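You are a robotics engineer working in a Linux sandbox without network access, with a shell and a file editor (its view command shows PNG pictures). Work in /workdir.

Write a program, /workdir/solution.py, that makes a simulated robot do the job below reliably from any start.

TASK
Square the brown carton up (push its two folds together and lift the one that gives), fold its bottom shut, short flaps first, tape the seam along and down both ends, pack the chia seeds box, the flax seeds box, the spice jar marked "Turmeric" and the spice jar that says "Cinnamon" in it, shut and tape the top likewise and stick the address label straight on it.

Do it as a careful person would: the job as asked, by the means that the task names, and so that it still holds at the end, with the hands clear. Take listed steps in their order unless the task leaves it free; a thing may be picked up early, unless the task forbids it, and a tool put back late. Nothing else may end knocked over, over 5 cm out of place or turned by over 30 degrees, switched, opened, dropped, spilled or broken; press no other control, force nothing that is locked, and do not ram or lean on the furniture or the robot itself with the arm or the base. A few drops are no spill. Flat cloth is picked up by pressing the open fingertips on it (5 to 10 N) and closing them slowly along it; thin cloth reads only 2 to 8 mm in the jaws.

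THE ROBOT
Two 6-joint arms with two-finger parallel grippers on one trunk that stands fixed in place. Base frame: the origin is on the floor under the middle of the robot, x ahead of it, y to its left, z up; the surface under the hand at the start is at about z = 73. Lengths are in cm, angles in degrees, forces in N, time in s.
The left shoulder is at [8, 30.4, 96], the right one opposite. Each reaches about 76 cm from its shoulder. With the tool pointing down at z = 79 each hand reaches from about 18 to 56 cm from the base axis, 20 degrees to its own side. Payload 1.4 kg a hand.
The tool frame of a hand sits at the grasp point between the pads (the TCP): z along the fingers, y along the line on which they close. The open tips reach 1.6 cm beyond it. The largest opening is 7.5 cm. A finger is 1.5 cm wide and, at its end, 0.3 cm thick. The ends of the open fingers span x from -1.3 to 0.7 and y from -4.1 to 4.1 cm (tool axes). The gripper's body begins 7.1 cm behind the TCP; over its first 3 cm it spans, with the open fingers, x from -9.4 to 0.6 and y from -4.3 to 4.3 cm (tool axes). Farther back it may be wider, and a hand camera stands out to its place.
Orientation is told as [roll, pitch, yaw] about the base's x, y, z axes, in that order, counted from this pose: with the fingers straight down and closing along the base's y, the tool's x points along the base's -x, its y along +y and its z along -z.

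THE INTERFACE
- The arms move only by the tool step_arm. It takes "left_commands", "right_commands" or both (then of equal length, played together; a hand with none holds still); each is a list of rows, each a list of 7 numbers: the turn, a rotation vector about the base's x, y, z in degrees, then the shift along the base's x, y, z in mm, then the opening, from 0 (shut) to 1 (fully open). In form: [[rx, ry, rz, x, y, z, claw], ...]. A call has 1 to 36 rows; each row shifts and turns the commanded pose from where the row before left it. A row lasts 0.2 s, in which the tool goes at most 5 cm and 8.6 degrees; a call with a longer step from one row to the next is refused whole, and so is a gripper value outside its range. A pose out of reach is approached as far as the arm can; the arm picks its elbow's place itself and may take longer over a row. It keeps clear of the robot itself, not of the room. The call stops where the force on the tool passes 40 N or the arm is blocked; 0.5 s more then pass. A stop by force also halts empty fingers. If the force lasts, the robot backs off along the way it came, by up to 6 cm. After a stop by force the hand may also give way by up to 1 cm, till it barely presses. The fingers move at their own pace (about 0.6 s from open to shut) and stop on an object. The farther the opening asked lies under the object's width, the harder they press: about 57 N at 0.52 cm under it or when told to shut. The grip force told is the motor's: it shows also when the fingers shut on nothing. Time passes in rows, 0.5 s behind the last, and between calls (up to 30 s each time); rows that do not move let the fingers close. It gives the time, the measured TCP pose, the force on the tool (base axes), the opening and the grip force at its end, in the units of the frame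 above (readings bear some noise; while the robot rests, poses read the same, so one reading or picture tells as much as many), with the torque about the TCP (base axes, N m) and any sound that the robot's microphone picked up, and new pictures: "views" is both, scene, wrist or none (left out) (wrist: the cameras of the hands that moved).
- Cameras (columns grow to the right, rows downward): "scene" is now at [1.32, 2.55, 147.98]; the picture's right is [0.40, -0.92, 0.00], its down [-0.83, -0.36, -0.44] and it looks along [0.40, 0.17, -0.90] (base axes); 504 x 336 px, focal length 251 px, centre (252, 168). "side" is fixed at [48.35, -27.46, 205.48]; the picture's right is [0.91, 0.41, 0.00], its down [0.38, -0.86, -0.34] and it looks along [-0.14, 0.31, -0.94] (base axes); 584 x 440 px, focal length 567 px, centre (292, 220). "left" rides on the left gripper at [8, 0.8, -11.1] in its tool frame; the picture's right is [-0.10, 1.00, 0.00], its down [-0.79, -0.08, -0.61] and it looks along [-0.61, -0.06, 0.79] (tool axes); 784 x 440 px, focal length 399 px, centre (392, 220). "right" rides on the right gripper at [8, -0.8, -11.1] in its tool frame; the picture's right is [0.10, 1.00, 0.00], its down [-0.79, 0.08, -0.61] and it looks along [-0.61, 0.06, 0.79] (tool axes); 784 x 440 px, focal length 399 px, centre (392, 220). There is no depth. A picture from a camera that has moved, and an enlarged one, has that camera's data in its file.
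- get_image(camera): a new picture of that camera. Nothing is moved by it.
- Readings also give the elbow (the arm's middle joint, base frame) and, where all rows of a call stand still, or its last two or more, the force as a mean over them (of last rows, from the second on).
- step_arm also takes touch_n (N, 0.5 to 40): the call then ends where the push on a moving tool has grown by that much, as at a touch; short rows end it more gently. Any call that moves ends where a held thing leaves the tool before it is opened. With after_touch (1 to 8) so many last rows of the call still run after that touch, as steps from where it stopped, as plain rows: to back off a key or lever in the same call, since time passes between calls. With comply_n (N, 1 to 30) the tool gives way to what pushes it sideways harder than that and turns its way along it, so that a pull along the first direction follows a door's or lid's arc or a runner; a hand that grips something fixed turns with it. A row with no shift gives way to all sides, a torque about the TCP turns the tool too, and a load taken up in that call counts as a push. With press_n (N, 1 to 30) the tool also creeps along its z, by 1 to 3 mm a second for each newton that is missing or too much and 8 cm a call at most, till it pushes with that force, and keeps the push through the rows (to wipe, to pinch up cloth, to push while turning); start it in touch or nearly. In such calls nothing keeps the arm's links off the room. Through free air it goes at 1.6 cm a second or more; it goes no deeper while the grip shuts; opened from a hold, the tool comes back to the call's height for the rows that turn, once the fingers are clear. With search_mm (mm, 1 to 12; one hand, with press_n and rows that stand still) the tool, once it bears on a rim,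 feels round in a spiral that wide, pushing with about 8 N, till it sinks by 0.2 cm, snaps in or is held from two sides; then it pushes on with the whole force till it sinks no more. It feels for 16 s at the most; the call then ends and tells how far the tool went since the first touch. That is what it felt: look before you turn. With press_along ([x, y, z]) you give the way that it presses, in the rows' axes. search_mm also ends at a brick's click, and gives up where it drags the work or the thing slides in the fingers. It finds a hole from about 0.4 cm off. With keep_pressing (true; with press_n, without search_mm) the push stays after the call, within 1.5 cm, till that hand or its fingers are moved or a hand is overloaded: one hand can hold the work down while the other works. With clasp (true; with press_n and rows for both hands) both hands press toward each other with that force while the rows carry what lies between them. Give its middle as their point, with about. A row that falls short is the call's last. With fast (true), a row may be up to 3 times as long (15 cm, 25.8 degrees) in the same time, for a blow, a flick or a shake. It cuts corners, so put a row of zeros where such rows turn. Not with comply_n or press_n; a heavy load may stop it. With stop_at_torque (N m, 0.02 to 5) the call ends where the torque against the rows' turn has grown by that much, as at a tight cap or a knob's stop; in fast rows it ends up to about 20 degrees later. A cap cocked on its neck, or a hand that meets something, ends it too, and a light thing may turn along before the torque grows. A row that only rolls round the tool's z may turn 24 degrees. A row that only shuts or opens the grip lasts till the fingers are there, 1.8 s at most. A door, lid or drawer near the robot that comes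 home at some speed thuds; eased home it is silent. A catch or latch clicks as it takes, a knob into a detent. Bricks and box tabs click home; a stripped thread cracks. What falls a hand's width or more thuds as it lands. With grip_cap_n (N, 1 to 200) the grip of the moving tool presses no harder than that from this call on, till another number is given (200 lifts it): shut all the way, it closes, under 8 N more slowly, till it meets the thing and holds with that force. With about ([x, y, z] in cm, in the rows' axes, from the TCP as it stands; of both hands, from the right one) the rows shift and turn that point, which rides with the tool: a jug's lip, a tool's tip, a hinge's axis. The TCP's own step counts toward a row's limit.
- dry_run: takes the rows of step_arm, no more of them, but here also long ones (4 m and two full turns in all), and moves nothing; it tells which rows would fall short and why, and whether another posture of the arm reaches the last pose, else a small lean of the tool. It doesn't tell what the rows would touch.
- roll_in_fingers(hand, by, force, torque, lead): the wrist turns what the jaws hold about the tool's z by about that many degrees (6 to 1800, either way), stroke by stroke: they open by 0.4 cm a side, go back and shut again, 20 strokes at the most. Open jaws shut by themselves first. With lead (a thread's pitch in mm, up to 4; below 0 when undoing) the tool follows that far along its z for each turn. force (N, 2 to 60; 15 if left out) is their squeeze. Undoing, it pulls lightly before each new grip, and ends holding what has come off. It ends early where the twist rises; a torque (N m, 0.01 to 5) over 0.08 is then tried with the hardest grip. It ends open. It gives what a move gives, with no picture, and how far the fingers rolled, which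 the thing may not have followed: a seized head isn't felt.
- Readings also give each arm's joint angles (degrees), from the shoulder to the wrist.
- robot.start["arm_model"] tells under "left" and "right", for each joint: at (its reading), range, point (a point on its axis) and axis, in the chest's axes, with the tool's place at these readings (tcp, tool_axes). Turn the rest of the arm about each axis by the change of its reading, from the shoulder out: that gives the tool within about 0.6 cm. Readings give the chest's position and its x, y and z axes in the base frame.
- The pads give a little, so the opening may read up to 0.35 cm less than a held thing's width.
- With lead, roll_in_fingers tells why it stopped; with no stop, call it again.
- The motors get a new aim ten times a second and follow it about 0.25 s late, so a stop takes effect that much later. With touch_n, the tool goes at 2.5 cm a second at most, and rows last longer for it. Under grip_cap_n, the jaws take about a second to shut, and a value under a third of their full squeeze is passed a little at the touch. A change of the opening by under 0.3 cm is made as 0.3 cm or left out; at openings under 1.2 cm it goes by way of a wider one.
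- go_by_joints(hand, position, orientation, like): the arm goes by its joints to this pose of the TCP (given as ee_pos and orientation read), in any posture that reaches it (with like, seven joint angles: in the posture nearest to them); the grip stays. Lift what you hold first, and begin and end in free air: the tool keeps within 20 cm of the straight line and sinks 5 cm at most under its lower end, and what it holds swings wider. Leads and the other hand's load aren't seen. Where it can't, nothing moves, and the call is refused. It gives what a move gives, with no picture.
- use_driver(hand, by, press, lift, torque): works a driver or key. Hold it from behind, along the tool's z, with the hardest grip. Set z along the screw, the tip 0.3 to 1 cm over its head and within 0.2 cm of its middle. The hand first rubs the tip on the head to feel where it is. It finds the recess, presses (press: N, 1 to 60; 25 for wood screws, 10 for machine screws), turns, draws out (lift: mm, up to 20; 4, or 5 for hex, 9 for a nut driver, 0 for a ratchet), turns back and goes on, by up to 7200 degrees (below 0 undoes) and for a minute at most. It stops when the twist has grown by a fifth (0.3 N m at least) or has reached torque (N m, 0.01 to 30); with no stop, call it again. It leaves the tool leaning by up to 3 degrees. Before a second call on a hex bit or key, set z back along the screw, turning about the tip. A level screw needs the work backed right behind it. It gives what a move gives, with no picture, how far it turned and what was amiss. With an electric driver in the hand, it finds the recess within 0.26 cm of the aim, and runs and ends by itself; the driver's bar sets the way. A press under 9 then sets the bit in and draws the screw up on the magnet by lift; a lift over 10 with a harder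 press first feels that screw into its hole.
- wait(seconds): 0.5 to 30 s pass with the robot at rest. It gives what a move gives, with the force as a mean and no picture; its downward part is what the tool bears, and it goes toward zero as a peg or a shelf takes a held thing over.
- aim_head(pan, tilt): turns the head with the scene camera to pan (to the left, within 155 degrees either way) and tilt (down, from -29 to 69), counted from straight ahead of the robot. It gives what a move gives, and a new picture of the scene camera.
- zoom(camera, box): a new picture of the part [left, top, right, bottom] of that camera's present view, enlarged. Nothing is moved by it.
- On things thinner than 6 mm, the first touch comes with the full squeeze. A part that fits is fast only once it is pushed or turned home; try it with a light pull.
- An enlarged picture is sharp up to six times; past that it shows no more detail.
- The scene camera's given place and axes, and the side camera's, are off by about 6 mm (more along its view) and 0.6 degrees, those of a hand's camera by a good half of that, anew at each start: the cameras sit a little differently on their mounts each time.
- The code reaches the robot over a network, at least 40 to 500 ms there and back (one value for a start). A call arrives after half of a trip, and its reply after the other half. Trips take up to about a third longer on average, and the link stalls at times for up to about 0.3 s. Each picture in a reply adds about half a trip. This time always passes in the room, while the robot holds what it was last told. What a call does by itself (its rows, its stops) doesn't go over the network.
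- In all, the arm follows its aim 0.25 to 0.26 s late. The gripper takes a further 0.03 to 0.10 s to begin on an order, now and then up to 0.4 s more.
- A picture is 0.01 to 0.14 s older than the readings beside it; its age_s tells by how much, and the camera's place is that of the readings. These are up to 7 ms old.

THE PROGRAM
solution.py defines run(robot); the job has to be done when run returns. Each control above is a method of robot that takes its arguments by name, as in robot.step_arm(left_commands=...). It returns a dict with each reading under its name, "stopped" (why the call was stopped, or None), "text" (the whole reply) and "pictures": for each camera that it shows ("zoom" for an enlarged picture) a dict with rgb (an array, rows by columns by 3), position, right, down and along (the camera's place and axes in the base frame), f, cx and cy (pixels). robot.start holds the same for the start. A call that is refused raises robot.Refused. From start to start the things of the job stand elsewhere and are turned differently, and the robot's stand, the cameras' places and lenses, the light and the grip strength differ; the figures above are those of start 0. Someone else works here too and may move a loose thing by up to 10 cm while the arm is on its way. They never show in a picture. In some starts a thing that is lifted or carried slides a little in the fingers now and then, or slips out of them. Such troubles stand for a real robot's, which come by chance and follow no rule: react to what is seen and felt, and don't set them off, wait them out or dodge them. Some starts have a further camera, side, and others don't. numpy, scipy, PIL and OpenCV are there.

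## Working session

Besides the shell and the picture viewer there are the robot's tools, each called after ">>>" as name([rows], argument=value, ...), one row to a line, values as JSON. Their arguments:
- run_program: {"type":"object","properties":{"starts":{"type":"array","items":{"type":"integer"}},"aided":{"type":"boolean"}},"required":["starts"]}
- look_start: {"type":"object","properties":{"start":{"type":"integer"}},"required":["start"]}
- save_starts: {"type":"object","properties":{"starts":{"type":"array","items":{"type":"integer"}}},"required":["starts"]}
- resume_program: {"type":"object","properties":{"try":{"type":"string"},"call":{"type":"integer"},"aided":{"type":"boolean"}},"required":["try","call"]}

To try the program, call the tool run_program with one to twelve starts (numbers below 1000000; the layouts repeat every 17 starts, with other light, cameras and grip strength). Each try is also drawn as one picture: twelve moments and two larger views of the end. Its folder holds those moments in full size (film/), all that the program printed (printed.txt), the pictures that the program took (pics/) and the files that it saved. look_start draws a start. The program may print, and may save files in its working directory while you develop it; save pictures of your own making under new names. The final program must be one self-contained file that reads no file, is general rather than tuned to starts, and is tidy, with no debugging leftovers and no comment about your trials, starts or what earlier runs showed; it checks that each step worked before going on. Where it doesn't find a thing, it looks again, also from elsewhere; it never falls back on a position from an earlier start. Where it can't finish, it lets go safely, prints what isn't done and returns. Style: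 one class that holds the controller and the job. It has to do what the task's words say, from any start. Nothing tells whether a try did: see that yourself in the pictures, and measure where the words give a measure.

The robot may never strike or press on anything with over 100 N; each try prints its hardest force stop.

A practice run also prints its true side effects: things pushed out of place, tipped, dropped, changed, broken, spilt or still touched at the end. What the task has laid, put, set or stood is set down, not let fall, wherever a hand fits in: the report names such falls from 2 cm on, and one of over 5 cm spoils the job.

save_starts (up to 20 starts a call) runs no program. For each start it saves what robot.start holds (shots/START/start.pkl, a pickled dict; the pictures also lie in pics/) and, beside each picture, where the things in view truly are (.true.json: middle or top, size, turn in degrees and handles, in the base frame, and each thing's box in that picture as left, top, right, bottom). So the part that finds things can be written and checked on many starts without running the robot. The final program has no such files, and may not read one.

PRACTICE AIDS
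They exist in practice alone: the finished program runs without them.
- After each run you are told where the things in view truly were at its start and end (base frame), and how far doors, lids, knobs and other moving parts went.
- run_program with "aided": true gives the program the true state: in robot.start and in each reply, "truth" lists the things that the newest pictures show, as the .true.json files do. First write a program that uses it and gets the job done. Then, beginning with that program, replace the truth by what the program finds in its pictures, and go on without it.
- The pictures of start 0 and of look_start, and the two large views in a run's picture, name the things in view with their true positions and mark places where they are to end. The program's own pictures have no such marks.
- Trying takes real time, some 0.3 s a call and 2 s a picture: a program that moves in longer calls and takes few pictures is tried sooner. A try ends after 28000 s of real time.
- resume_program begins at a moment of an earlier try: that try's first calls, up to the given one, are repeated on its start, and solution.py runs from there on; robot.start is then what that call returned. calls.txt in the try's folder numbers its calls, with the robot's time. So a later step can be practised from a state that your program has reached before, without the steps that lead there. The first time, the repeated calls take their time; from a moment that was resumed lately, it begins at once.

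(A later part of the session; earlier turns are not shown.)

View /workdir/view/a.png

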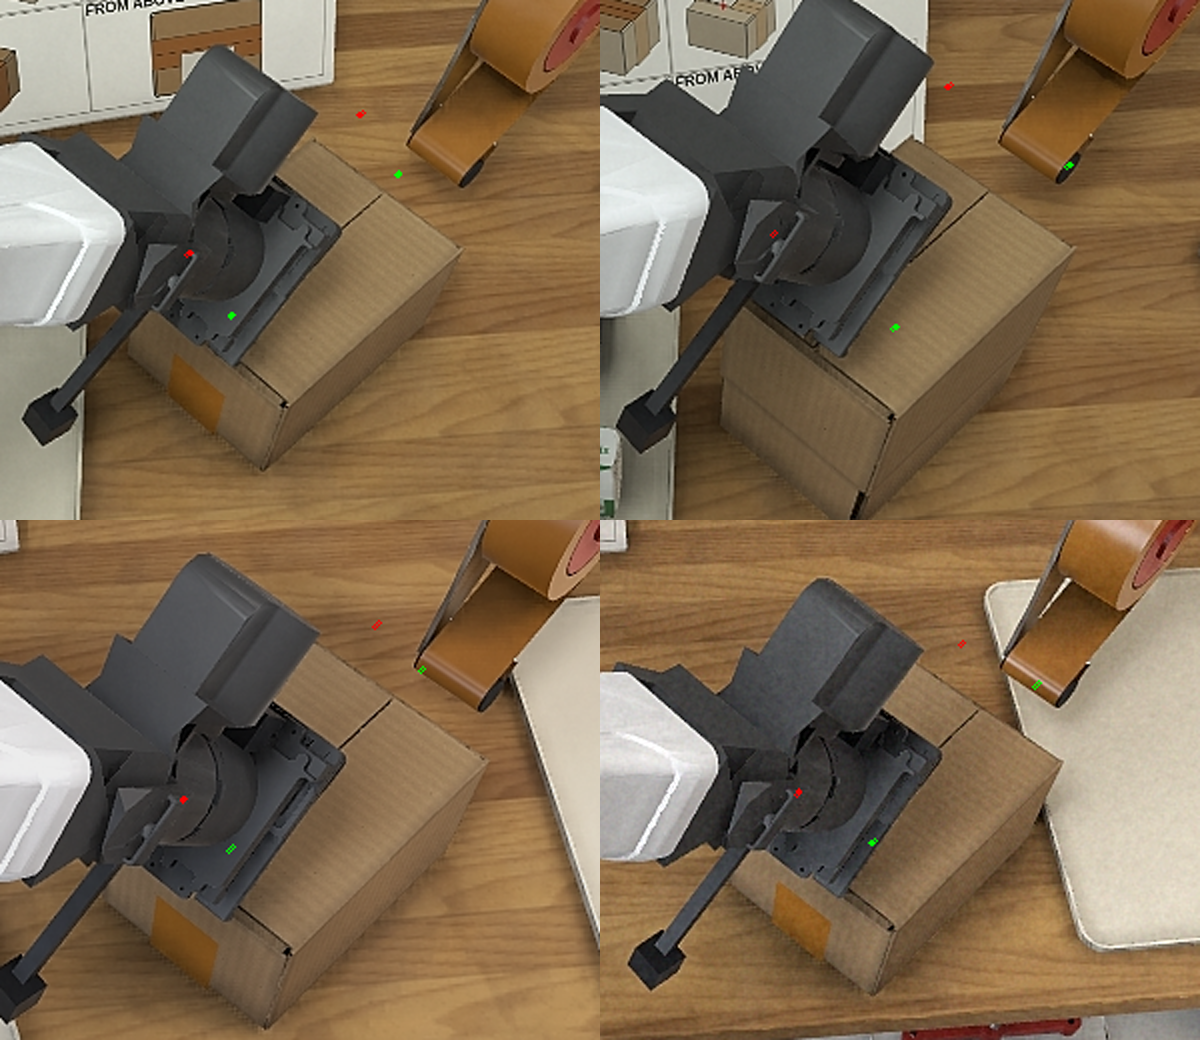

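```bash
cd /workdir && cat > /tmp/v.py <<'E'
from tools.data import *
T={0:[],2:[]};F={0:[],2:[]}
for run in ['083_start%d'%s for s in (69,70,71,72,75,76,79,82,83)]:
  for b,p,info in samples(run):
    carton=b.carton
    if lying(carton): continue
    for wall in NEAR,FAR:
        angles, places = np.arange(-50., 71), np.arange(-8.5, 8.5, .13)
        pixels = project(p, apply(flap_frame(carton, wall, angles), np.outer(places, X) + (0, -BOARD / 2, FLAP)))
        changes = np.diff(tones(sample(p['rgb'], pixels))[..., 0]).clip(-.3, .3)
        cl = abs(changes @ np.exp(2j * np.pi * places[1:] / FLUTE)) / (len(places) + 15)
        (T if carton['upper'][wall]<70 else F)[wall].append(cl.max())
for w in 0,2: print(w,len(T[w]),np.percentile(T[w],[0,5,25,50,100]).round(3)*1000,len(F[w]),np.percentile(F[w],[0,50,90,100]).round(3)*1000)
E
./py /tmp/v.py
```

```text
0 162 [ 30.  45. 110. 135. 157.] 25 [ 5.  8. 13. 14.]
2 162 [ 39.  77. 118. 131. 152.] 25 [ 6.  8. 12. 22.]/workdir/S.py:49: RuntimeWarning: invalid value encountered in cast
  im*=min(1.6,235/np.percentile(im,99.5)); p=dict(T[0],rgb=im.clip(0,255).astype(np.uint8),cx=cx,cy=cy)
```

```bash
cd /workdir && cat > /tmp/e.py <<'E'
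from tools.ed import sub
sub('b_vision.py','def flute_angle(picture, carton, wall):','def flute_angle(picture, carton, wall, least=.028):')
sub('b_vision.py','''/ FLUTE)) / (free.sum(1) + 15)
    return angles[clearness.argmax()] if clearness.max() > .025 else None''','''/ FLUTE)) / len(places)
    return angles[clearness.argmax()] if clearness.max() > least else None''')
sub('j_tape.py','flute_angle(picture, self.carton, wall) is not None','flute_angle(picture, self.carton, wall, .055) is not None')
E
PYTHONPATH=. python3 /tmp/e.py; for s in 69 83; do echo == $s; ./lg 083_start$s "14tapetop" 16 260; done; ls runs/083_start69/*14* runs/083_start83/*14*; cat src/j_gun.py
```

```text
== 69
[538] 14tapetop t=1490 real=1815 cpu=101
 label [-0.28 0.04 0.8 0.96] 0.58
 stuck [-0.09 -0.02 0.75] 0.66
 why left #7 -0.38: margin -2@10 q=[47 78 14 43 89 0] jump 29 room 1.2@11 (solid 1.2 ball 10/63 at [ 52 -16 85] box [ 49 -17 83] [8.8 0.2 3.2]) z=[ 0.48 -0.52 -0.71] x=[-0.48 0.52 -0.71]
 why left #5 -6.94: margin -55@10 q=[47 77 14 60 89 0] jump 22 room 0.4@11 (solid 0.4 ball 10/63 at [ 48 -12 84] box [ 49 -17 83] [8.8 0.2 3.2]) z=[ 0.34 -0.37 -0.87] x=[-0.59 0.63 -0.5 ]
[562] in ['stick_label', 'press_label', 'dabs', 'choose', 'best', 'best']
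 TROUBLE found no way to press the label on
 SEARCH q=1.21 at [ 46.9 -18.8 78.2] yaw -47.8 skew 90 up [90 90 90 90] [576] backT=90
 stuck [-0.09 -0.02 0.69] 0.66
 why left #7 -0.37: margin -2@10 q=[47 78 14 43 89 0] jump 29 room 1.2@11 (solid 1.2 ball 10/63 at [ 52 -16 85] box [ 49 -17 83] [8.8 0.2 3.2]) z=[ 0.48 -0.52 -0.71] x=[-0.48 0.52 -0.71]
 why left #5 -6.94: margin -55@10 q=[47 77 14 60 89 0] jump 22 room 0.4@11 (solid 0.4 ball 10/63 at [ 48 -12 84] box [ 49 -17 83] [8.8 0.2 3.2]) z=[ 0.34 -0.37 -0.87] x=[-0.59 0.63 -0.5 ]
[577] in ['stick_label', 'press_label', 'dabs', 'choose', 'best', 'best']
 TROUBLE found no way to press the label on
 SEARCH q=1.21 at [ 46.9 -18.8 78.2] yaw -47.8 skew 90 up [90 90 90 90] [591] backT=90
 stuck [-0.09 -0.02 0.87] 0.66
 why left #7 -0.38: margin -2@10 q=[47 78 14 43 89 1] jump 29 room 1.2@11 (solid 1.2 ball 10/63 at [ 52 -16 85] box [ 49 -17 83] [8.8 0.2 3.2]) z=[ 0.48 -0.52 -0.71] x=[-0.48 0.52 -0.71]
== 83
[606] 14tapetop t=1634 real=1999 cpu=118
 label [ 0.23 -0.17 0.45 1.14] 0.49
 stuck [ 0.41 -0.3 0.68] 0.56
 why left #7 -0.51: margin -3@10 q=[48 78 14 44 89 0] jump 28 room 1.2@11 (solid 1.2 ball 10/63 at [ 52 -17 85] box [ 49 -17 83] [8.8 0.2 3.2]) z=[ 0.47 -0.53 -0.71] x=[-0.47 0.53 -0.71]
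 why left #5 -7.08: margin -56@10 q=[48 76 14 60 89 -0] jump 21 room 0.3@11 (solid 0.3 ball 11/63 at [ 45 -16 84] box [ 49 -17 83] [8.8 0.2 3.2]) z=[ 0.33 -0.37 -0.87] x=[-0.57 0.65 -0.5 ]
[630] in ['stick_label', 'press_label', 'dabs', 'choose', 'best', 'best']
 TROUBLE found no way to press the label on
 SEARCH q=1.19 at [ 46.8 -19.3 78.2] yaw -49.1 skew 90 up [90 90 90 90] [644] backT=90
 stuck [ 0.44 -0.3 0.69] 0.56
 why left #7 -0.54: margin -3@10 q=[48 78 14 44 89 0] jump 28 room 1.2@1 (solid 1.2 ball 11/63 at [ 44 -15 85] box [ 49 -17 83] [8.8 0.2 3.2]) z=[ 0.47 -0.53 -0.71] x=[-0.47 0.53 -0.71]
 why left #5 -7.11: margin -56@10 q=[48 76 14 60 89 -0] jump 20 room 0.3@11 (solid 0.3 ball 11/63 at [ 45 -16 84] box [ 49 -17 83] [8.8 0.2 3.2]) z=[ 0.33 -0.37 -0.87] x=[-0.57 0.65 -0.5 ]
[645] in ['stick_label', 'press_label', 'dabs', 'choose', 'best', 'best']
 TROUBLE found no way to press the label on
 SEARCH q=1.19 at [ 46.8 -19.3 78.2] yaw -49.1 skew 90 up [90 90 90 90] [659] backT=90
 stuck [ 0.43 -0.31 0.88] 0.56
 why left #7 -0.53: margin -3@10 q=[48 78 14 44 89 0] jump 28 room 1.2@1 (solid 1.2 ball 11/63 at [ 44 -15 85] box [ 49 -17 83] [8.8 0.2 3.2]) z=[ 0.47 -0.53 -0.71] x=[-0.47 0.53 -0.71]
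runs/083_start69/st_0538_14tapetop.pkl
runs/083_start83/st_0606_14tapetop.pkl

    # ------------------------------------------------------------ the tape gun

    def look_for_gun(self):
        points = corners(slab(self.solids['trays'][1][0], (46, 46), 4))
        self.clear_view(np.concatenate([corners(solid) for solid in self.solids['tape gun']]))
        picture = self.look(points)
        self.take_tone_of_wood(picture)
        self.search(self.find_gun, picture, self.solids['trays'][1][0][:3, 3])

    def gun_ways(self, places, camera_side):
        """For places (x, y, yaw) of the lying gun and for several grips: poses over the handle and at it, and a rating."""
        lean, place = ([TAPING_LEAN], [-5.8]) if camera_side > 0 else grid([28, 40, 15, 0, -10], [-7.3])
        grips = gun_grip(camera_side, np.array(lean), np.array(place))
        frames = standing(*np.transpose(places), GUN_LEVEL)[:, None] @ grips
        ways = shift([8 * Z, 3 * Z, 0 * Z]) @ frames[:, :, None]
        rating = self.rate('right', ways.reshape(-1, 3, 4, 4), self.obstacles(['tape gun']), opening=5, tips=4)
        return ways, rating.reshape(ways.shape[:2]), grips

    def take_gun(self, camera_side):
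        """Takes the gun by its handle and lifts it, with the hand's camera towards its nose (1) or away (-1)."""
        place = self.things['tape gun']
        (ways,), (rating,), grips = self.gun_ways([place], camera_side)
        index = self.best('take the tape gun', rating)
        way = ways[index]
        self.travel('right', way[0], 5, hold=0)
        self.confirm('tape gun', self.solids['tape gun'], lambda change: gun_model(change @ standing(*place, GUN_LEVEL)))
        self.move('right', *way[1:], step=1, hold=2)
        self.grip('right', 0, hold=6, grip_cap_n=200)
        if not 1.6 < self.width('right') < 2.8:
            self.grip('right', 5)
            self.move('right', way[0])
            raise Trouble('did not get hold of the tape gun')
        grip = np.linalg.inv(standing(*place, GUN_LEVEL)) @ self.hand_pose('right')
        grip[1, 3] = grips[index][1, 3]
        self.load['right'] = gun_load(grip)
        self.solids['tape gun'] = []
        self.move('right', way[1], way[0], step=1.2)

    def measure_gun(self):
        """Corrects how the gun sits in the hand, from the head's view of it. Returns how well it fits."""
        held, hand = self.load['right']['frame'], self.hand_pose('right')
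        picture = self.look(np.concatenate([corners(solid) for solid in gun_solids(hand @ held)]))

        def changed(values):
            return shift(values[:3]) @ pose(spin(values[3:])) @ held

        guesses = [(0, 0, 0, 0, angle, 0) for angle in (0, -6, 6, -14, 14)]
        values, quality = fit_best([picture], lambda v: gun_model(hand @ changed(v)), guesses, (.5, .3, .3, 1.2, 4, 1.2), keep=2)
        self.note('gun', values, quality)
        self.load['right'] = gun_load(np.linalg.inv(changed(values)))
        return quality

    def lay_gun(self, place):
        """Lays the held gun down at a place (x, y, yaw)."""
        frame = standing(*place, GUN_LEVEL)
        down = frame @ np.linalg.inv(self.load['right']['frame'])
        self.travel('right', shift(6 * Z) @ down, hold=0)
        self.move('right', shift(1.5 * Z) @ down, shift(-.3 * Z) @ down, step=.7, hold=2)
        self.load['right'] = None
        self.move('right', down)
        self.grip('right', 5)
        self.things['tape gun'], self.solids['tape gun'] = np.array(place), gun_solids(frame)
        self.move('right', shift(8 * Z) @ down, hold=0)

    def handy_gun_place(self):
        """A place on the gun's tray at which the wrist can take it with its camera either way, also if it is a little off."""
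        x, y = self.solids['trays'][1][0][:2, 3]
        places = np.column_stack(grid(x + np.array([-5, -2.5, 0, 2.5]), y + np.array([-2, 0]), np.arange(0, 70, 5)))
        rating = np.min([self.gun_ways(places + error, side)[1].max(1) for side in (1, -1)
                         for error in ((1, -1, 3), (-1, 1, -3))], 0)
        return places[self.best('turn the tape gun', rating, np.linalg.norm((places - (x, y, 0)) * (.05, .05, .01), axis=1))]

    def fetch_gun(self):
        """Takes the gun for taping; as it first lies, it has to be turned on its tray for that."""
        self.look_for_gun()
        if self.gun_rest is None:
            self.gun_home, self.gun_rest = self.things['tape gun'], self.handy_gun_place()
        if self.gun_ways([self.things['tape gun']], 1)[1].max() < .3:
            self.take_gun(-1)
            self.lay_gun(self.gun_rest)
            self.look_for_gun()
        self.take_gun(1)

    def return_gun(self):
        """Puts the gun back as it lay."""
        for _ in range(3):
            self.look_for_gun()
            apart = self.things['tape gun'] - self.gun_home
            if np.linalg.norm(apart[:2]) < 2 and abs(wrap(apart[2])) < 12:
                return
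            self.take_gun(-1)
            self.lay_gun(self.gun_home)
        raise Trouble('the tape gun does not lie as it did')
```

```bash
cd /workdir && cat > /tmp/e.py <<'E'
from tools.ed import sub
sub('l_label.py','''    def dabs(self, hand, label, spots, opening, other=None):
        """Poses in which the fingertips, side by side across a lying label, stand over spots of it and on them."""
        lean, slant, side = grid([0, 15, 30, 45], [-.4, 0, .4] if opening == 0 else [0], [1, -1])
        along = np.outer(sin(lean), X) + np.outer(slant, Y) - np.outer(cos(lean), Z)
        tips = np.array([(x, y, z) for x, y in spots for z in (2.5, 0)])
        ways = label @ shift(tips) @ tool(along, np.outer(side, X), np.zeros(3))[:, None]
        way = self.choose('press the label on', hand, ways, self.obstacles(), abs(lean - 15) / 60 + abs(slant),
                          opening=opening, tips=4, other=other)
        return way.reshape(-1, 2, 4, 4)
''','''    def dabs(self, hands, label, places, opening, other=None):
        """One of the hands, and poses in which its fingertips, side by side across a lying label, are over places and on them."""
        lean, slant, side = grid(np.arange(-45, 56, 10), [-.4, 0, .4] if opening == 0 else [0], [1, -1])
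        along = np.outer(sin(lean), X) + np.outer(slant, Y) - np.outer(cos(lean), Z)
        ways = label @ shift([(x, 0, z) for x in places for z in (2.5, 0)]) @ tool(along, np.outer(side, X), np.zeros(3))[:, None]
        rating = np.concatenate([self.rate(hand, ways, self.obstacles(), opening=opening, tips=4, other=other) for hand in hands])
        which, index = divmod(self.best('press the label on', rating, np.tile(abs(lean - 15) / 60 + abs(slant), len(hands))), len(ways))
        return hands[which], ways[index].reshape(-1, 2, 4, 4)
''')
sub('l_label.py','''(over, on), = self.dabs(presser, plan['place'], [(-3.4, 0)], 3.2, self.along(hand, down))''','''over, on = self.dabs([presser], plan['place'], [-3.4], 3.2, self.along(hand, down))[1][0]''')
sub('l_label.py','''    def press_label(self, hand, label):
        """Dabs the lying label down from its nose to its end."""
        places = np.linspace(-3.7, 3.7, 6)
        for opening in 3.8, 0:
            way = self.dabs(hand, label, [(x, 0) for x in places], opening)
''','''    def press_label(self, label):
        """Dabs the lying label down from its nose to its end."""
        for opening in 3.8, 0:
            hand, way = self.dabs(list(SIDE), label, np.linspace(-3.7, 3.7, 6), opening, ())
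            self.park(OTHER[hand])
''')
sub('l_label.py','''        hand = self.label_plan['hand']
        if self.load[hand]:''','''        if self.load[self.label_plan['hand']]:''')
sub('l_label.py','self.press_label(OTHER[hand], self.find','self.press_label(self.find')
E
PYTHONPATH=. python3 /tmp/e.py; cat > /tmp/m.py <<'E'
exec(open('tools/restore.py').read().split("if __name__=='__main__':\n  for")[0])
from multiprocessing import Pool
import io, contextlib
S_=[(f.split('/')[1],int(f.split('st_')[-1][:4])) for f in sorted(glob.glob('runs/08[0-3]_start*/st_*14tapetop.pkl'))]
def f(a):
    (run,call),k=a; R=np.random.default_rng(k+call)
    b=restore(run,call); b.why=lambda *a,**k:None
    if k:
        p=np.array(b.free_place(*TAPING_PLACE))+R.uniform(-1,1,3)*(2.2,2.2,7)
        b.carton=dict(b.carton,frame=standing(*p,b.carton['frame'][2,3]))
    H=[]; old=b.dabs
    def dabs(*a):
        r=old(*a); H.append(r[0][0]); return r
    b.dabs=dabs
    try:
        with contextlib.redirect_stdout(io.StringIO()): b.stick_label()
        return b.label_plan['hand'][0].upper()+''.join(H)+'%.1f'%b.label_plan['rating']
    except Trouble as e: return '['+str(e)+']'
with Pool(2) as p: R=p.map(f,[(s,k) for s in S_ for k in range(4)])
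for i,s in enumerate(S_): print(s[0],int(s[0].split('start')[1])%17,*R[4*i:4*i+4])
E
time ./py /tmp/m.py
```

```text
082_start56 5 Lrrr0.7 Lrrr0.7 Lrrr0.7 Lrrr0.7
082_start57 6 Lrrr0.7 [found no way to press the label on] Lrrr0.7 Lrrr0.7
082_start60 9 Lrrr0.6 Lrrr0.6 Lrrr0.6 Lrrr0.6
083_start69 1 Rlrr0.7 Rlrr0.7 Rlrr0.7 Rlrr0.7
083_start70 2 Lrrr0.4 Lrrr0.4 Lrrr0.4 Lrrr0.4
083_start71 3 Lrrr0.7 Lrrr0.7 Lrrr0.7 Lrrr0.7
083_start72 4 Lrrr0.7 Lrrr0.7 Lrrr0.7 Lrrr0.7
083_start75 7 Lrrr0.6 Lrrr0.7 Lrrr0.7 Lrrr0.7
083_start76 8 Lrrr0.7 Lrrr0.7 Lrrr0.7 Lrrr0.7
083_start79 11 Lrrr0.7 Lrrr0.7 Lrrr0.7 Lrrr0.7
083_start83 15 Rlrr0.7 Rlrr0.7 Rlrr0.6 Rlrr0.7
real	1m3.770s
user	1m59.590s
sys	0m0.586s
```

```bash
cd /workdir && cat > /tmp/m2.py <<'E'
exec(open('/tmp/m.py').read().split("def f(a)")[0])
run,call=[s for s in S_ if s[0]=='082_start57'][0]; k=1; R=np.random.default_rng(k+call)
b=restore(run,call)
p=np.array(b.free_place(*TAPING_PLACE))+R.uniform(-1,1,3)*(2.2,2.2,7); print(p)
b.carton=dict(b.carton,frame=standing(*p,b.carton['frame'][2,3]))
try: b.stick_label()
except Trouble: print(b.label_plan['place'][:3,3], b.label_plan['hand'], np.linalg.inv(carton_top(b.carton))@b.label_plan['place'][:,3]); b.why(4)
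E
./py /tmp/m2.py | cut -c1-250
```

```text
[ 49.54 -19.24 -43.07]
  why right #8 -0.16: margin -0@0 q=[10. 68. 24. 86. 94. 53.] jump 11 room 0.7@1 (solid 2.0 ball 11/63 at [ 52. -21.  86.] box [ 52. -17.  83.] [8.8 0.2 3.2]) z=[ 0.06 -0.06 -1.  ] x=[-0.73  0.68 -0.09]
  why right #9 -0.18: margin 2@0 q=[  18.   48.   64.   66.   94. -119.] jump 5 room -0.2@1 (solid 1.8 ball 8/63 at [ 51. -19.  86.] box [ 52. -17.  83.] [8.8 0.2 3.2]) z=[ 0.06 -0.06 -1.  ] x=[ 0.73 -0.68  0.09]
[ 51.64 -16.96  83.3 ] left [0.  3.1 0.  1. ]
  why right #8 -0.16: margin -0@0 q=[10. 68. 24. 86. 94. 53.] jump 11 room 0.7@1 (solid 2.0 ball 11/63 at [ 52. -21.  86.] box [ 52. -17.  83.] [8.8 0.2 3.2]) z=[ 0.06 -0.06 -1.  ] x=[-0.73  0.68 -0.09]
  why right #9 -0.18: margin 2@0 q=[  18.   48.   64.   66.   94. -119.] jump 5 room -0.2@1 (solid 1.8 ball 8/63 at [ 51. -19.  86.] box [ 52. -17.  83.] [8.8 0.2 3.2]) z=[ 0.06 -0.06 -1.  ] x=[ 0.73 -0.68  0.09]
  why right #11 -0.35: margin -2@0 q=[  15.   55.   50.   79.   85. -122.] jump 5 room 0.5@1 (solid 2.0 ball 10/63 at [ 53. -21.  86.] box [ 52. -17.  83.] [8.8 0.2 3.2]) z=[-0.06  0.06 -1.  ] x=[ 0.73 -0.68 -0.09]
  why right #6 -0.67: margin 18@0 q=[ 13.  54.  51.  67. 102.  55.] jump 5 room -0.8@1 (solid 1.9 ball 11/63 at [ 52. -20.  86.] box [ 52. -17.  83.] [8.8 0.2 3.2]) z=[ 0.19 -0.18 -0.97] x=[-0.71  0.66 -0.26]
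```

```bash
cd /workdir && cat > /tmp/e.py <<'E'
from tools.ed import sub
sub('l_label.py','''        lean, slant, side = grid(np.arange(-45, 56, 10), [-.4, 0, .4] if opening == 0 else [0], [1, -1])
        along = np.outer(sin(lean), X) + np.outer(slant, Y) - np.outer(cos(lean), Z)
        ways = label @ shift([(x, 0, z) for x in places for z in (2.5, 0)]) @ tool(along, np.outer(side, X), np.zeros(3))[:, None]
''','''        lean, twist, side = grid(np.arange(-45, 56, 10), [0, 15, -15, 30, -30], [1, -1])
        grips = turn(Z, twist) @ tool(np.outer(sin(lean), X) - np.outer(cos(lean), Z), np.outer(side, X), np.zeros(3))
        ways = label @ shift([(x, 0, z) for x in places for z in (2.5, 0)]) @ grips[:, None]
''')
sub('l_label.py','''        which, index = divmod(self.best('press the label on', rating, np.tile(abs(lean - 15) / 60 + abs(slant), len(hands))), len(ways))
''','''        cost = np.tile(abs(lean - 15) / 60 + abs(twist) / 40, len(hands))
        which, index = divmod(self.best('press the label on', rating, cost), len(ways))
''')
E
PYTHONPATH=. python3 /tmp/e.py; sed -i 's/range(4)\])/range(10)])/; s/R\[4\*i:4\*i+4\]/R[10*i:10*i+10]/; s/H.append(r\[0\]\[0\])/H.append(r[0][0]+("%.0f"%(10*b.last_rate[-1].max()) if not H else ""))/' /tmp/m.py; time ./py /tmp/m.py
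```

```text
082_start56 5 Lr9rr0.7 Lr9rr0.7 Lr9rr0.7 Lr9rr0.7 Lr8rr0.7 Lr9rr0.7 Lr9rr0.7 Lr9rr0.7 Lr9rr0.7 Lr9rr0.7
082_start57 6 Lr6rr0.7 Lr4rr0.7 Lr7rr0.7 Lr6rr0.7 Lr6rr0.7 Lr7rr0.7 Lr6rr0.7 Lr6rr0.7 Lr6rr0.7 Lr4rr0.7
082_start60 9 Lr3rr0.6 Lr3rr0.6 Lr4rr0.6 Lr3rr0.6 Lr6rr0.6 Lr3rr0.6 Lr6rr0.6 Lr6rr0.6 Lr3rr0.6 Lr3rr0.6
083_start69 1 Rl6rr0.7 Rl6rr0.7 Rl6rr0.7 Rl6rr0.7 Rl6rr0.7 Rl6rr0.7 Rl6rr0.7 Rl6rr0.7 Rl6rr0.7 Rl6rr0.7
083_start70 2 Lr7rr0.4 Lr6rr0.4 Lr7rr0.4 Lr7rr0.4 Lr9rr0.4 Lr7rr0.4 Lr5rr0.4 Lr9rr0.4 Lr7rr0.4 Lr6rr0.4
083_start71 3 Lr6rr0.7 Lr6rr0.7 Lr7rr0.7 Lr5rr0.7 Lr4rr0.7 Lr4rr0.7 Lr6rr0.7 Lr6rr0.7 Lr6rr0.7 Lr6rr0.7
083_start72 4 Lr7rr0.7 Lr4rr0.7 Lr6rr0.7 Lr7rr0.7 Lr7rr0.7 Lr9rr0.7 Lr6rr0.7 Lr7rr0.7 Lr7rr0.7 Lr4rr0.7
083_start75 7 Lr9rr0.6 Lr9rr0.7 Lr9rr0.7 Lr9rr0.7 Lr9rr0.7 Lr6rr0.7 Lr9rr0.7 Lr6rr0.7 Lr6rr0.7 Lr9rr0.7
083_start76 8 Lr9rr0.7 Lr7rr0.7 Lr7rr0.7 Lr6rr0.7 Lr6rr0.7 Lr6rr0.7 Lr7rr0.7 Lr6rr0.7 Lr6rr0.7 Lr6rr0.7
083_start79 11 Lr9rr0.7 Lr7rr0.7 Lr9rr0.7 Lr7rr0.7 Lr7rr0.7 Lr7rr0.7 Lr6rr0.7 Lr7rr0.7 Lr7rr0.7 Lr7rr0.7
083_start83 15 Rl6rr0.7 Rl6rr0.7 Rl6rr0.6 Rl6rr0.7 Rl6rr0.7 Rl6rr0.7 Rl6rr0.7 Rl6rr0.7 Rl6rr0.7 Rl6rr0.7
real	2m38.808s
user	5m7.566s
sys	0m0.567s
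```

```bash
cd /workdir && for s in 76 79 83 75; do echo == $s; grep -B4 -A2 "TROUBLE" runs/083_start$s/log.txt | grep -v "confirm\|overlap\|why\|stuck\|press" | sed 's/\. / /g; s/  */ /g'| cut -c1-200 | head -22; done; cat src/k_pack.py
```

```text
== 76
 m q=1.18 at [ 46.9 -21.8 84.3] yaw -48.2 skew 88 up [-1 91 41 90.] [211] C=[42.4, -26.0, 84.4] yaw -48.0 tilt 90 leftB=82 rightB=88 rightW=87
[213] in ['shut_long_flaps', 'fold_long_flap', 'turn_flap', 'take_flap', 'travel', 'move', 'follow', 'commands']
 TROUBLE the left arm cannot reach that far
 SEARCH q=1.23 at [ 46.9 -21.8 84.3] yaw -48.1 skew 88 up [-2 88 41 88.] [228] C=[42.4, -26.0, 84.4] yaw -48.0 tilt 90 leftB=82 rightB=88 rightW=87
--
 roll [-9.84 -0.41 -4.05] rip
 roll [-9.81 -0.08 -4.19] rip, snap
 roll [-13.21 0.04 4.03] 
[528] in ['tape_shut', 'lay_gun', 'travel', 'move', 'follow', 'commands']
 TROUBLE the right arm cannot reach that far
 SEARCH q=1.17 at [ 46.2 -21.9 78.2] yaw -50.9 skew 90 up [90 90 90 90.] [553] C=[52.1, -17.7, 78.0] yaw -51.0 tilt 90 backT=90
 tape [-1.17 -0.45 -1.32 -0.47]
== 79
 turmeric jar True left 0.36 [-0.17 -0 -0.98] [ 30.3 -13.86 73.7 ]
 check [-0.05 -0.05 -0.05] 0.34 257.73
 width 3.84 [-0.14 0.11 -0.07]
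[383] in ['pack', 'carry_goods', 'steer']
 TROUBLE something is in the way of the left hand
 SEARCH q=1.15 at [ 34.3 -11 78.2] yaw -99.4 skew 90 up [-0 -2 0 0.] [402] C=[40.9, -12.4, 78.0] yaw -100.0 tilt 90 rightW=90
 turmeric jar True left 0.36 [-0.09 -0 -1 ] [ 30.37 -13.89 73.7 ]
== 83
[356] 08packchiaseedbox t=991 real=1205 cpu=75
 flax seeds box False left -0.08 [-0.26 -0 -0.97] [36.5 4 73 ]
 check [-0.7 0.73 -0.72] 0.19 63.58
[362] in ['pack', 'carry_goods', 'steer']
 TROUBLE something is in the way of the left hand
 SEARCH q=1.28 at [ 43.7 -12.7 78.2] yaw -100.4 skew 90 up [ 1 -1 -1 6.] [377] C=[49.9, -13.8, 78.0] yaw -100.0 tilt 90
 flax seeds box False left 1.00 [-0.5 -0 -0.87] [38.5 40 73 ]
--
 SEARCH q=1.19 at [ 46.8 -19.3 78.2] yaw -49.1 skew 90 up [90 90 90 90.] [644] backT=90
 SEARCH q=1.19 at [ 46.8 -19.3 78.2] yaw -49.1 skew 90 up [90 90 90 90.] [659] backT=90
 SEARCH q=1.19 at [ 46.8 -19.3 78.2] yaw -49.1 skew 90 up [90 90 90 90.] [674] backT=90
 SEARCH q=1.19 at [ 46.8 -19.3 78.2] yaw -49.1 skew 90 up [90 90 90 90.] [689] backT=90
== 75
 width 3.59 [-0.08 -0.05 -0.07]
[320] STOP ["right joints allow a turn about the tool's z of: [160.0, -80.0]", 'stopped in row 7 (right hand): the held thing left the tool; the commanded pose is now the measured one']
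 right now [55.9, 48.2, 0.0, 63.7, 37.9, 69.3, -38.2] F [-3.4, -4.3, -1.5]
[321] in ['pack', 'carry_goods', 'move', 'follow', 'send', 'send']
 TROUBLE an arm was stopped: stopped in row 7 (right hand): the held thing left the tool; the commanded pose is now the measured one
 SEARCH q=1.22 at [ 34.6 -11 78.2] yaw -99.3 skew 90 up [ 1 -0 -2 5.] [336] C=[41.2, -12.2, 78.0] yaw -99.0 tilt 90 rightW=90
 chia seeds box True right 0.68 [-0.5 -0 -0.87] [ 36.43 -14.44 73.7 ]
--
 width 3.55 [-0.06 -0.14 -0.24]
[383] STOP ["right joints allow a turn about the tool's z of: [160.0, -80.0]", 'stopped in row 7 (right hand): the held thing left the tool; the commanded pose is now the measured one']
 right now [51.2, 32.7, 0.0, 88.7, 35.5, 77.5, -34.8] F [-0.2, 1.3, -0.7]
[384] in ['pack', 'carry_goods', 'move', 'follow', 'send', 'send']
 TROUBLE an arm was stopped: stopped in row 7 (right hand): the held thing left the tool; the commanded pose is now the measured one
 SEARCH q=1.15 at [ 35.1 -10.8 78.2] yaw -98.9 skew 90 up [ 1 -2 -1 2.] [399] C=[41.7, -12.0, 78.0] yaw -99.0 tilt 90 rightW=90
 flax seeds box True left 0.53 [-0.57 -0 -0.82] [37.93 -8.11 73.7 ]

    # ------------------------------------------------------------ packing

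    def check_thing(self, name, hand):
        """Looks at a thing with the head and with a hand close to it. Returns the shift from where it was thought to be."""
        known, model = self.things[name], self.model_of(name, self.things[name])
        others = self.obstacles([name, 'table', 'trays', 'robot', 'room'])
        pictures = [dict(picture, solids=others) for picture in (self.hand_picture(hand), self.look(corners(self.solids[name][0])))]
        values, quality = fit_model(pictures, model, known, (.6, .6, 4), (.4, .2, .1, .05))
        seen = sum(edge_points(picture, model, known, .05)[2] for picture in pictures)
        self.note('check', values - known, quality, seen)
        if seen > 12 and quality < .2 * seen / (seen + 10):
            raise Trouble(f'the {name} is no longer where it was')
        return np.r_[(values - known)[:2], 0] * (seen > 12)

    def goods_plan(self, hand, name, lean, offset, lowered, obstacles, cost):
        """How a hand takes one of the goods with a grip and lowers it through one of some rows of poses."""
        jar = name in JARS
        fingers = -sin(lean) * X - cos(lean) * Z
        grip = tool(fingers, X, offset * X + (GOODS_HEIGHT - 1) * Z + .9 * fingers)
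        frames = self.place_of(name) @ turn(Z, np.arange(0, 360, 15 if jar else 180))
        takes = shift(np.outer([7, 4.4, 0], Z)) @ (frames @ grip)[:, None]
        taking = self.rate(hand, takes, self.obstacles([name]), opening=6.2, other=())
        self.load[hand] = goods_load(jar, grip)
        lowering = self.rate(hand, lowered @ grip, obstacles, opening=4.6, other=())
        self.load[hand] = None
        first = np.argmax(taking - abs(self.solve(hand, takes[:, -1])[0][:, 5]) / 500)
        last = np.argmax(lowering - cost)
        return {'rating': min(taking[first], lowering[last]), 'hand': hand, 'grip': grip, 'take': takes[first],
                'lowering': lowering[last], 'lowered': lowered[last], 'cost': abs(lean - 15) / 200 + offset / 10 + cost[last]}

    def packing_plans(self, name):
        """Ways to stand one of the goods in its place in the carton. Over the flaps it may be tilted for more reach."""
        jar = name in JARS
        heading, inset, tilt = grid([-90, -80, -102, -115] if jar else [-90], [0, .25], [0, 15, 28, 40])
        along, across = PLACES[name]
        places = carton_top(self.carton) @ standing(along - np.sign(along) * inset, across, heading, -HEIGHT)
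        lifts, shares = np.array([HEIGHT + FLAP + 1.2, 13, 9, 5, 2.5, 0]), np.array([1, .85, .65, .45, .28, .12])
        obstacles = self.obstacles(['table', name] + [('lower', wall) for wall in range(4)])
        plans = []
        for hand, side in SIDE.items():
            axis = np.cross(unit((places[0, :3, 3] - (6, 30 * side, 0)) * (1, 1, 0)), Z)
            lowered = (shift(np.outer(lifts, Z) + places[:, None, :3, 3]) @ turn(axis, np.outer(tilt, shares), 6.5 * Z)
                       @ pose(places[:, None, :3, :3]))
            plans += [self.goods_plan(hand, name, lean, offset, lowered, obstacles, tilt / 500 + inset / 2)
                      for lean, offset in zip(*grid(np.arange(0, 41, 5), [0] if jar else [1.6, 2]))]
        return plans

    def nearing_plans(self, name, packer):
        """Ways to stand one of the goods on a free spot from which a hand can pack it."""
        x, y = grid(np.arange(self.table_edge + 4, 60, 1.), np.arange(-25, 45, 1.))
        points = np.column_stack([x, y, 0 * x + TABLE + 5])
        tray, half = self.solids['trays'][0]
        off_rim = abs(box_distance(points, (tray, half + 99 * Z)))
        room = np.min([box_distance(points, solid) for solid in self.obstacles(['table', 'trays', 'robot', name])], 0)
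        offsets = points - (6, 30 * SIDE[packer], 0)
        radius, heading = np.hypot(*offsets.T[:2]), np.degrees(np.arctan2(offsets[:, 1], offsets[:, 0]))
        in_carton = np.linalg.norm(points - self.carton['frame'][:3, 3], axis=1) < 15
        cost = np.maximum(radius - 38, 30 - radius) + 9 * (np.maximum(6 - room, 0) + np.maximum(4 - off_rim, 0) + 9 * in_carton)
        index, twist = grid(np.argsort(cost + np.hypot(x - self.things[name][0], y - self.things[name][1]) / 3)[:36:3],
                            np.arange(0, 360, 15) if name in JARS else [0, 180, 15, 195, -15, 165])
        frames = standing(x[index], y[index], heading[index] + twist, self.floor_at(x[index], y[index]))
        obstacles = self.obstacles(['table', 'trays', name])
        return [self.goods_plan(hand, name, lean, 0, shift(np.outer([8, 2.5, 0], Z)) @ frames[:, None], obstacles, cost[index] / 50)
                for hand in SIDE for lean in range(-45, 46, 15)]

    def pack(self, name):
        """Takes one of the goods and stands it in the carton, by way of a handier spot if need be."""
        for attempt in range(2):
            plans = self.packing_plans(name)
            direct = attempt or max(plan['rating'] for plan in plans) > .15
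            if not direct:
                plans = self.nearing_plans(name, max(plans, key=lambda plan: plan['lowering'])['hand'])
            plan = self.best_plan('pack the ' + name, plans)
            self.note(name, direct, plan['hand'], plan['rating'], plan['grip'][:3, 2], plan['lowered'][-1, :3, 3])
            self.carry_goods(name, plan['hand'], plan['grip'], plan['take'], plan['lowered'])
            if direct:
                self.packed[name], self.solids[name] = np.linalg.inv(self.carton['frame']) @ plan['lowered'][-1], []
                self.check_packed(name, plan['hand'])
                self.settle_packet(name, plan)
                return

    def check_packed(self, name, hand):
        """Takes the hand away and measures the carton and, if the head can see it, the thing just put in."""
        self.park(hand)
        self.check_carton(skew=0, flaps=3)
        if name not in JARS:
            place = self.carton['frame'] @ self.packed[name]
            picture = dict(self.look(corners(goods_solid(False, place))), solids=carton_solids(self.carton))
            guesses = [(*apply(place, offset * X)[:2], yaw_of(place)) for offset in (-.8, 0, .8, 1.6)]
            values, quality = fit_best([picture], lambda v: packet_model(v, place[2, 3]), guesses, (.5, .5, 4), blurs=(.35, .18, .08))
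            self.note('packed', apply(np.linalg.inv(self.carton['frame']), np.r_[values[:2], 0])[:2], values[2] - yaw_of(place), quality)
            if quality > .2:
                self.packed[name] = np.linalg.inv(self.carton['frame']) @ standing(*values, place[2, 3])

    def settle_packet(self, name, plan):
        """Slides a packet towards the far wall if it has come down so near that the jar in front of it would not fit."""
        hand, planned = plan['hand'], plan['lowered']
        for _ in range(2):
            short = PLACES[name][1] - self.packed[name][1, 3]
            if short < .4:
                return
            ahead = short * self.carton['frame'][:3, 1]
            moved_by = (self.carton['frame'] @ self.packed[name] - planned[-1])[:3, 3] * (1, 1, 0)
            way = shift(moved_by + .7 * ahead) @ planned @ plan['grip']
            self.travel(hand, way[0], 5.4, hold=1)
            correction = self.steer(hand, way, step=1.2)
            self.grip(hand, 0, hold=7, grip_cap_n=10)
            pushed = shift(ahead + .1 * Z) @ way[-1] @ correction
            self.move(hand, pushing(pushed, ahead / short), step=.4, hold=3)
            self.move(hand, pushed, opening=self.width(hand) + 1, hold=3)
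            self.move(hand, *way[-2::-1][:4], hold=0)
            self.packed[name] = shift(short * Y) @ self.packed[name]
            self.check_packed(name, hand)

    def carry_goods(self, name, hand, grip, take, lowered):
        jar, way = name in JARS, lowered @ grip
        self.park(OTHER[hand])
        self.travel(hand, take[1], 6.2, hold=2)
        take = shift(self.check_thing(name, hand)) @ take
        self.steer(hand, [take[1], take[2]])
        self.grip(hand, 0, hold=7, grip_cap_n=20 if jar else 10)
        self.note('width', self.width(hand), self.fingertip(hand) - apply(take[2], TIP * Z))
        if not 3.1 < self.width(hand) < 4.4:
            raise Trouble('did not get hold of the ' + name)
        self.load[hand], self.solids[name] = dict(goods_load(jar, grip), name=name, taken=take[2]), []
        self.move(hand, take[0], step=1.2, hold=0)
        self.travel(hand, way[0], hold=1)
        correction = self.steer(hand, [*way[:-1], shift(.9 * Z) @ way[-1]], step=1.2)
        self.move(hand, shift(-.2 * Z) @ way[-1] @ correction, step=.5, hold=2)
        self.note('down', self.fingertip(hand) - apply(way[-1], TIP * Z))
        self.load[hand], self.solids[name] = None, [goods_solid(jar, lowered[-1])]
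        self.things[name] = np.r_[lowered[-1, :2, 3], yaw_of(lowered[-1])]
        self.move(hand, way[-1] @ correction, opening=self.width(hand) + 1, hold=3)
        self.move(hand, *way[-2::-1][:4], hold=0)
```

```bash
cd /workdir && sed -n '/07stan/,/10pack/p' runs/083_start83/log.txt | sed 's/\. / /g; s/  */ /g'| cut -c1-170; echo; sed -n '/09pack/,/11pack/p' runs/083_start79/log.txt | sed 's/\. / /g; s/  */ /g'| cut -c1-170; sed -n '376,384p' runs/083_start79/calls.txt
```

```text
[316] 07stanupri t=896 real=1108 cpu=71
 chia seeds box False left 1.00 [-0.26 -0 -0.97] [36.5 4 73 ]
 check [-0.07 0.09 2.2 ] 0.45 113.29
 width 3.52 [0.01 0.15 0 ]
 down [ 0.05 -0.03 -0.09]
 chia seeds box 1 left 0.29 [-0.5 -0 -0.87] [ 45.55 -16.44 73.7 ]
 check [-0.08 -0.17 -1.32] 0.52 104.62
 width 3.54 [-0.14 0.01 0.07]
 down [ 0 -0.05 0.13]
 m q=1.23 at [ 43.6 -12.7 78.2] yaw -100.2 skew 91 up [ 1 -2 -2 -1.] [355] C=[49.9, -13.8, 78.0] yaw -100.0 tilt 90
 packed [3.65 2.42] -1.23 0.49
[356] 08packchiaseedbox t=991 real=1205 cpu=75
 flax seeds box False left -0.08 [-0.26 -0 -0.97] [36.5 4 73 ]
 check [-0.7 0.73 -0.72] 0.19 63.58
[362] in ['pack', 'carry_goods', 'steer']
 TROUBLE something is in the way of the left hand
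 SEARCH q=1.28 at [ 43.7 -12.7 78.2] yaw -100.4 skew 90 up [ 1 -1 -1 6.] [377] C=[49.9, -13.8, 78.0] yaw -100.0 tilt 90
 flax seeds box False left 1.00 [-0.5 -0 -0.87] [38.5 40 73 ]
 check [0.02 0.05 1.21] 0.33 112.11
 width 3.52 [ 0.08 0.13 -0.13]
 down [ 0.14 -0.09 -0.16]
 flax seeds box 1 left 0.14 [-0.64 -0 -0.77] [ 46.59 -10.14 73.7 ]
 check [-0.32 -0.03 1.69] 0.40 92.88
 width 3.52 [-0.12 -0.11 0.13]
 down [ 0.13 -0.16 0.41]
 m q=1.22 at [ 43.6 -12.7 78.2] yaw -100.5 skew 90 up [ 1 -2 -2 6.] [412] C=[49.9, -13.8, 78.0] yaw -100.0 tilt 90
 packed [-2.82 2.38] -0.60 0.52
[413] 09packflaxseedbox t=1113 real=1342 cpu=96
 turmeric jar False left 1.00 [-0.5 -0 -0.87] [36.5 4 73 ]
 check [-0.27 0.04 0.09] 0.46 209.16
 width 3.83 [-0.09 -0.04 0.54]
 down [ 0.06 -0.09 0.42]
 turmeric jar 1 right 0.59 [-0.17 -0 -0.98] [ 39.6 -15.31 73.7 ]
 check [0.38 0.31 0.02] 0.50 256.78
 width 3.83 [-0.07 0.07 -0.04]
 down [ 0.05 0 -0.08]
 m q=1.22 at [ 43.6 -12.7 78.2] yaw -100.4 skew 90 up [ 1 -2 -2 6.] [451] C=[49.9, -13.8, 78.0] yaw -100.0 tilt 90 rightW=90
[451] 10packturmjar t=1209 real=1443 cpu=100

[369] 09packflaxseedbox t=1115 real=1301 cpu=82
 turmeric jar True left 0.36 [-0.17 -0 -0.98] [ 30.3 -13.86 73.7 ]
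 check [-0.05 -0.05 -0.05] 0.34 257.73
 width 3.84 [-0.14 0.11 -0.07]
[383] in ['pack', 'carry_goods', 'steer']
 TROUBLE something is in the way of the left hand
 SEARCH q=1.15 at [ 34.3 -11 78.2] yaw -99.4 skew 90 up [-0 -2 0 0.] [402] C=[40.9, -12.4, 78.0] yaw -100.0 tilt 90 rightW=90
 turmeric jar True left 0.36 [-0.09 -0 -1 ] [ 30.37 -13.89 73.7 ]
 check [0.03 0.01 0 ] 0.35 256.74
 width 3.84 [-0.17 -0.04 -0.17]
 down [-0.04 -0.21 -0.24]
 m q=1.14 at [ 34.2 -11 78.2] yaw -99.5 skew 90 up [-0 -2 -1 0.] [422] C=[40.9, -12.4, 78.0] yaw -100.0 tilt 90 rightW=90
[422] 10packturmjar t=1252 real=1466 cpu=101
 cinnamon jar True left 0.23 [-0.26 -0 -0.97] [31.33 -7.18 73.7 ]
 check [-0.41 -0.51 -0.01] 0.32 246.77
 width 3.86 [-0.04 -0.05 0.23]
 down [ 0.22 -0.13 0.13]
 m q=1.12 at [ 34.1 -11 78.2] yaw -99.2 skew 90 up [-1 -2 -1 0.] [443] C=[40.9, -12.3, 78.0] yaw -100.0 tilt 90 rightW=90
[443] 11packcinnjar t=1304 real=1522 cpu=104
376 1133.9 s step_arm
377 1136.1 s step_arm
378 1142.4 s step_arm
379 1143.9 s step_arm
380 1146.0 s step_arm
381 1148.2 s step_arm
382 1150.3 s step_arm
383 1152.5 s step_arm
384 1153.9 s step_arm
```

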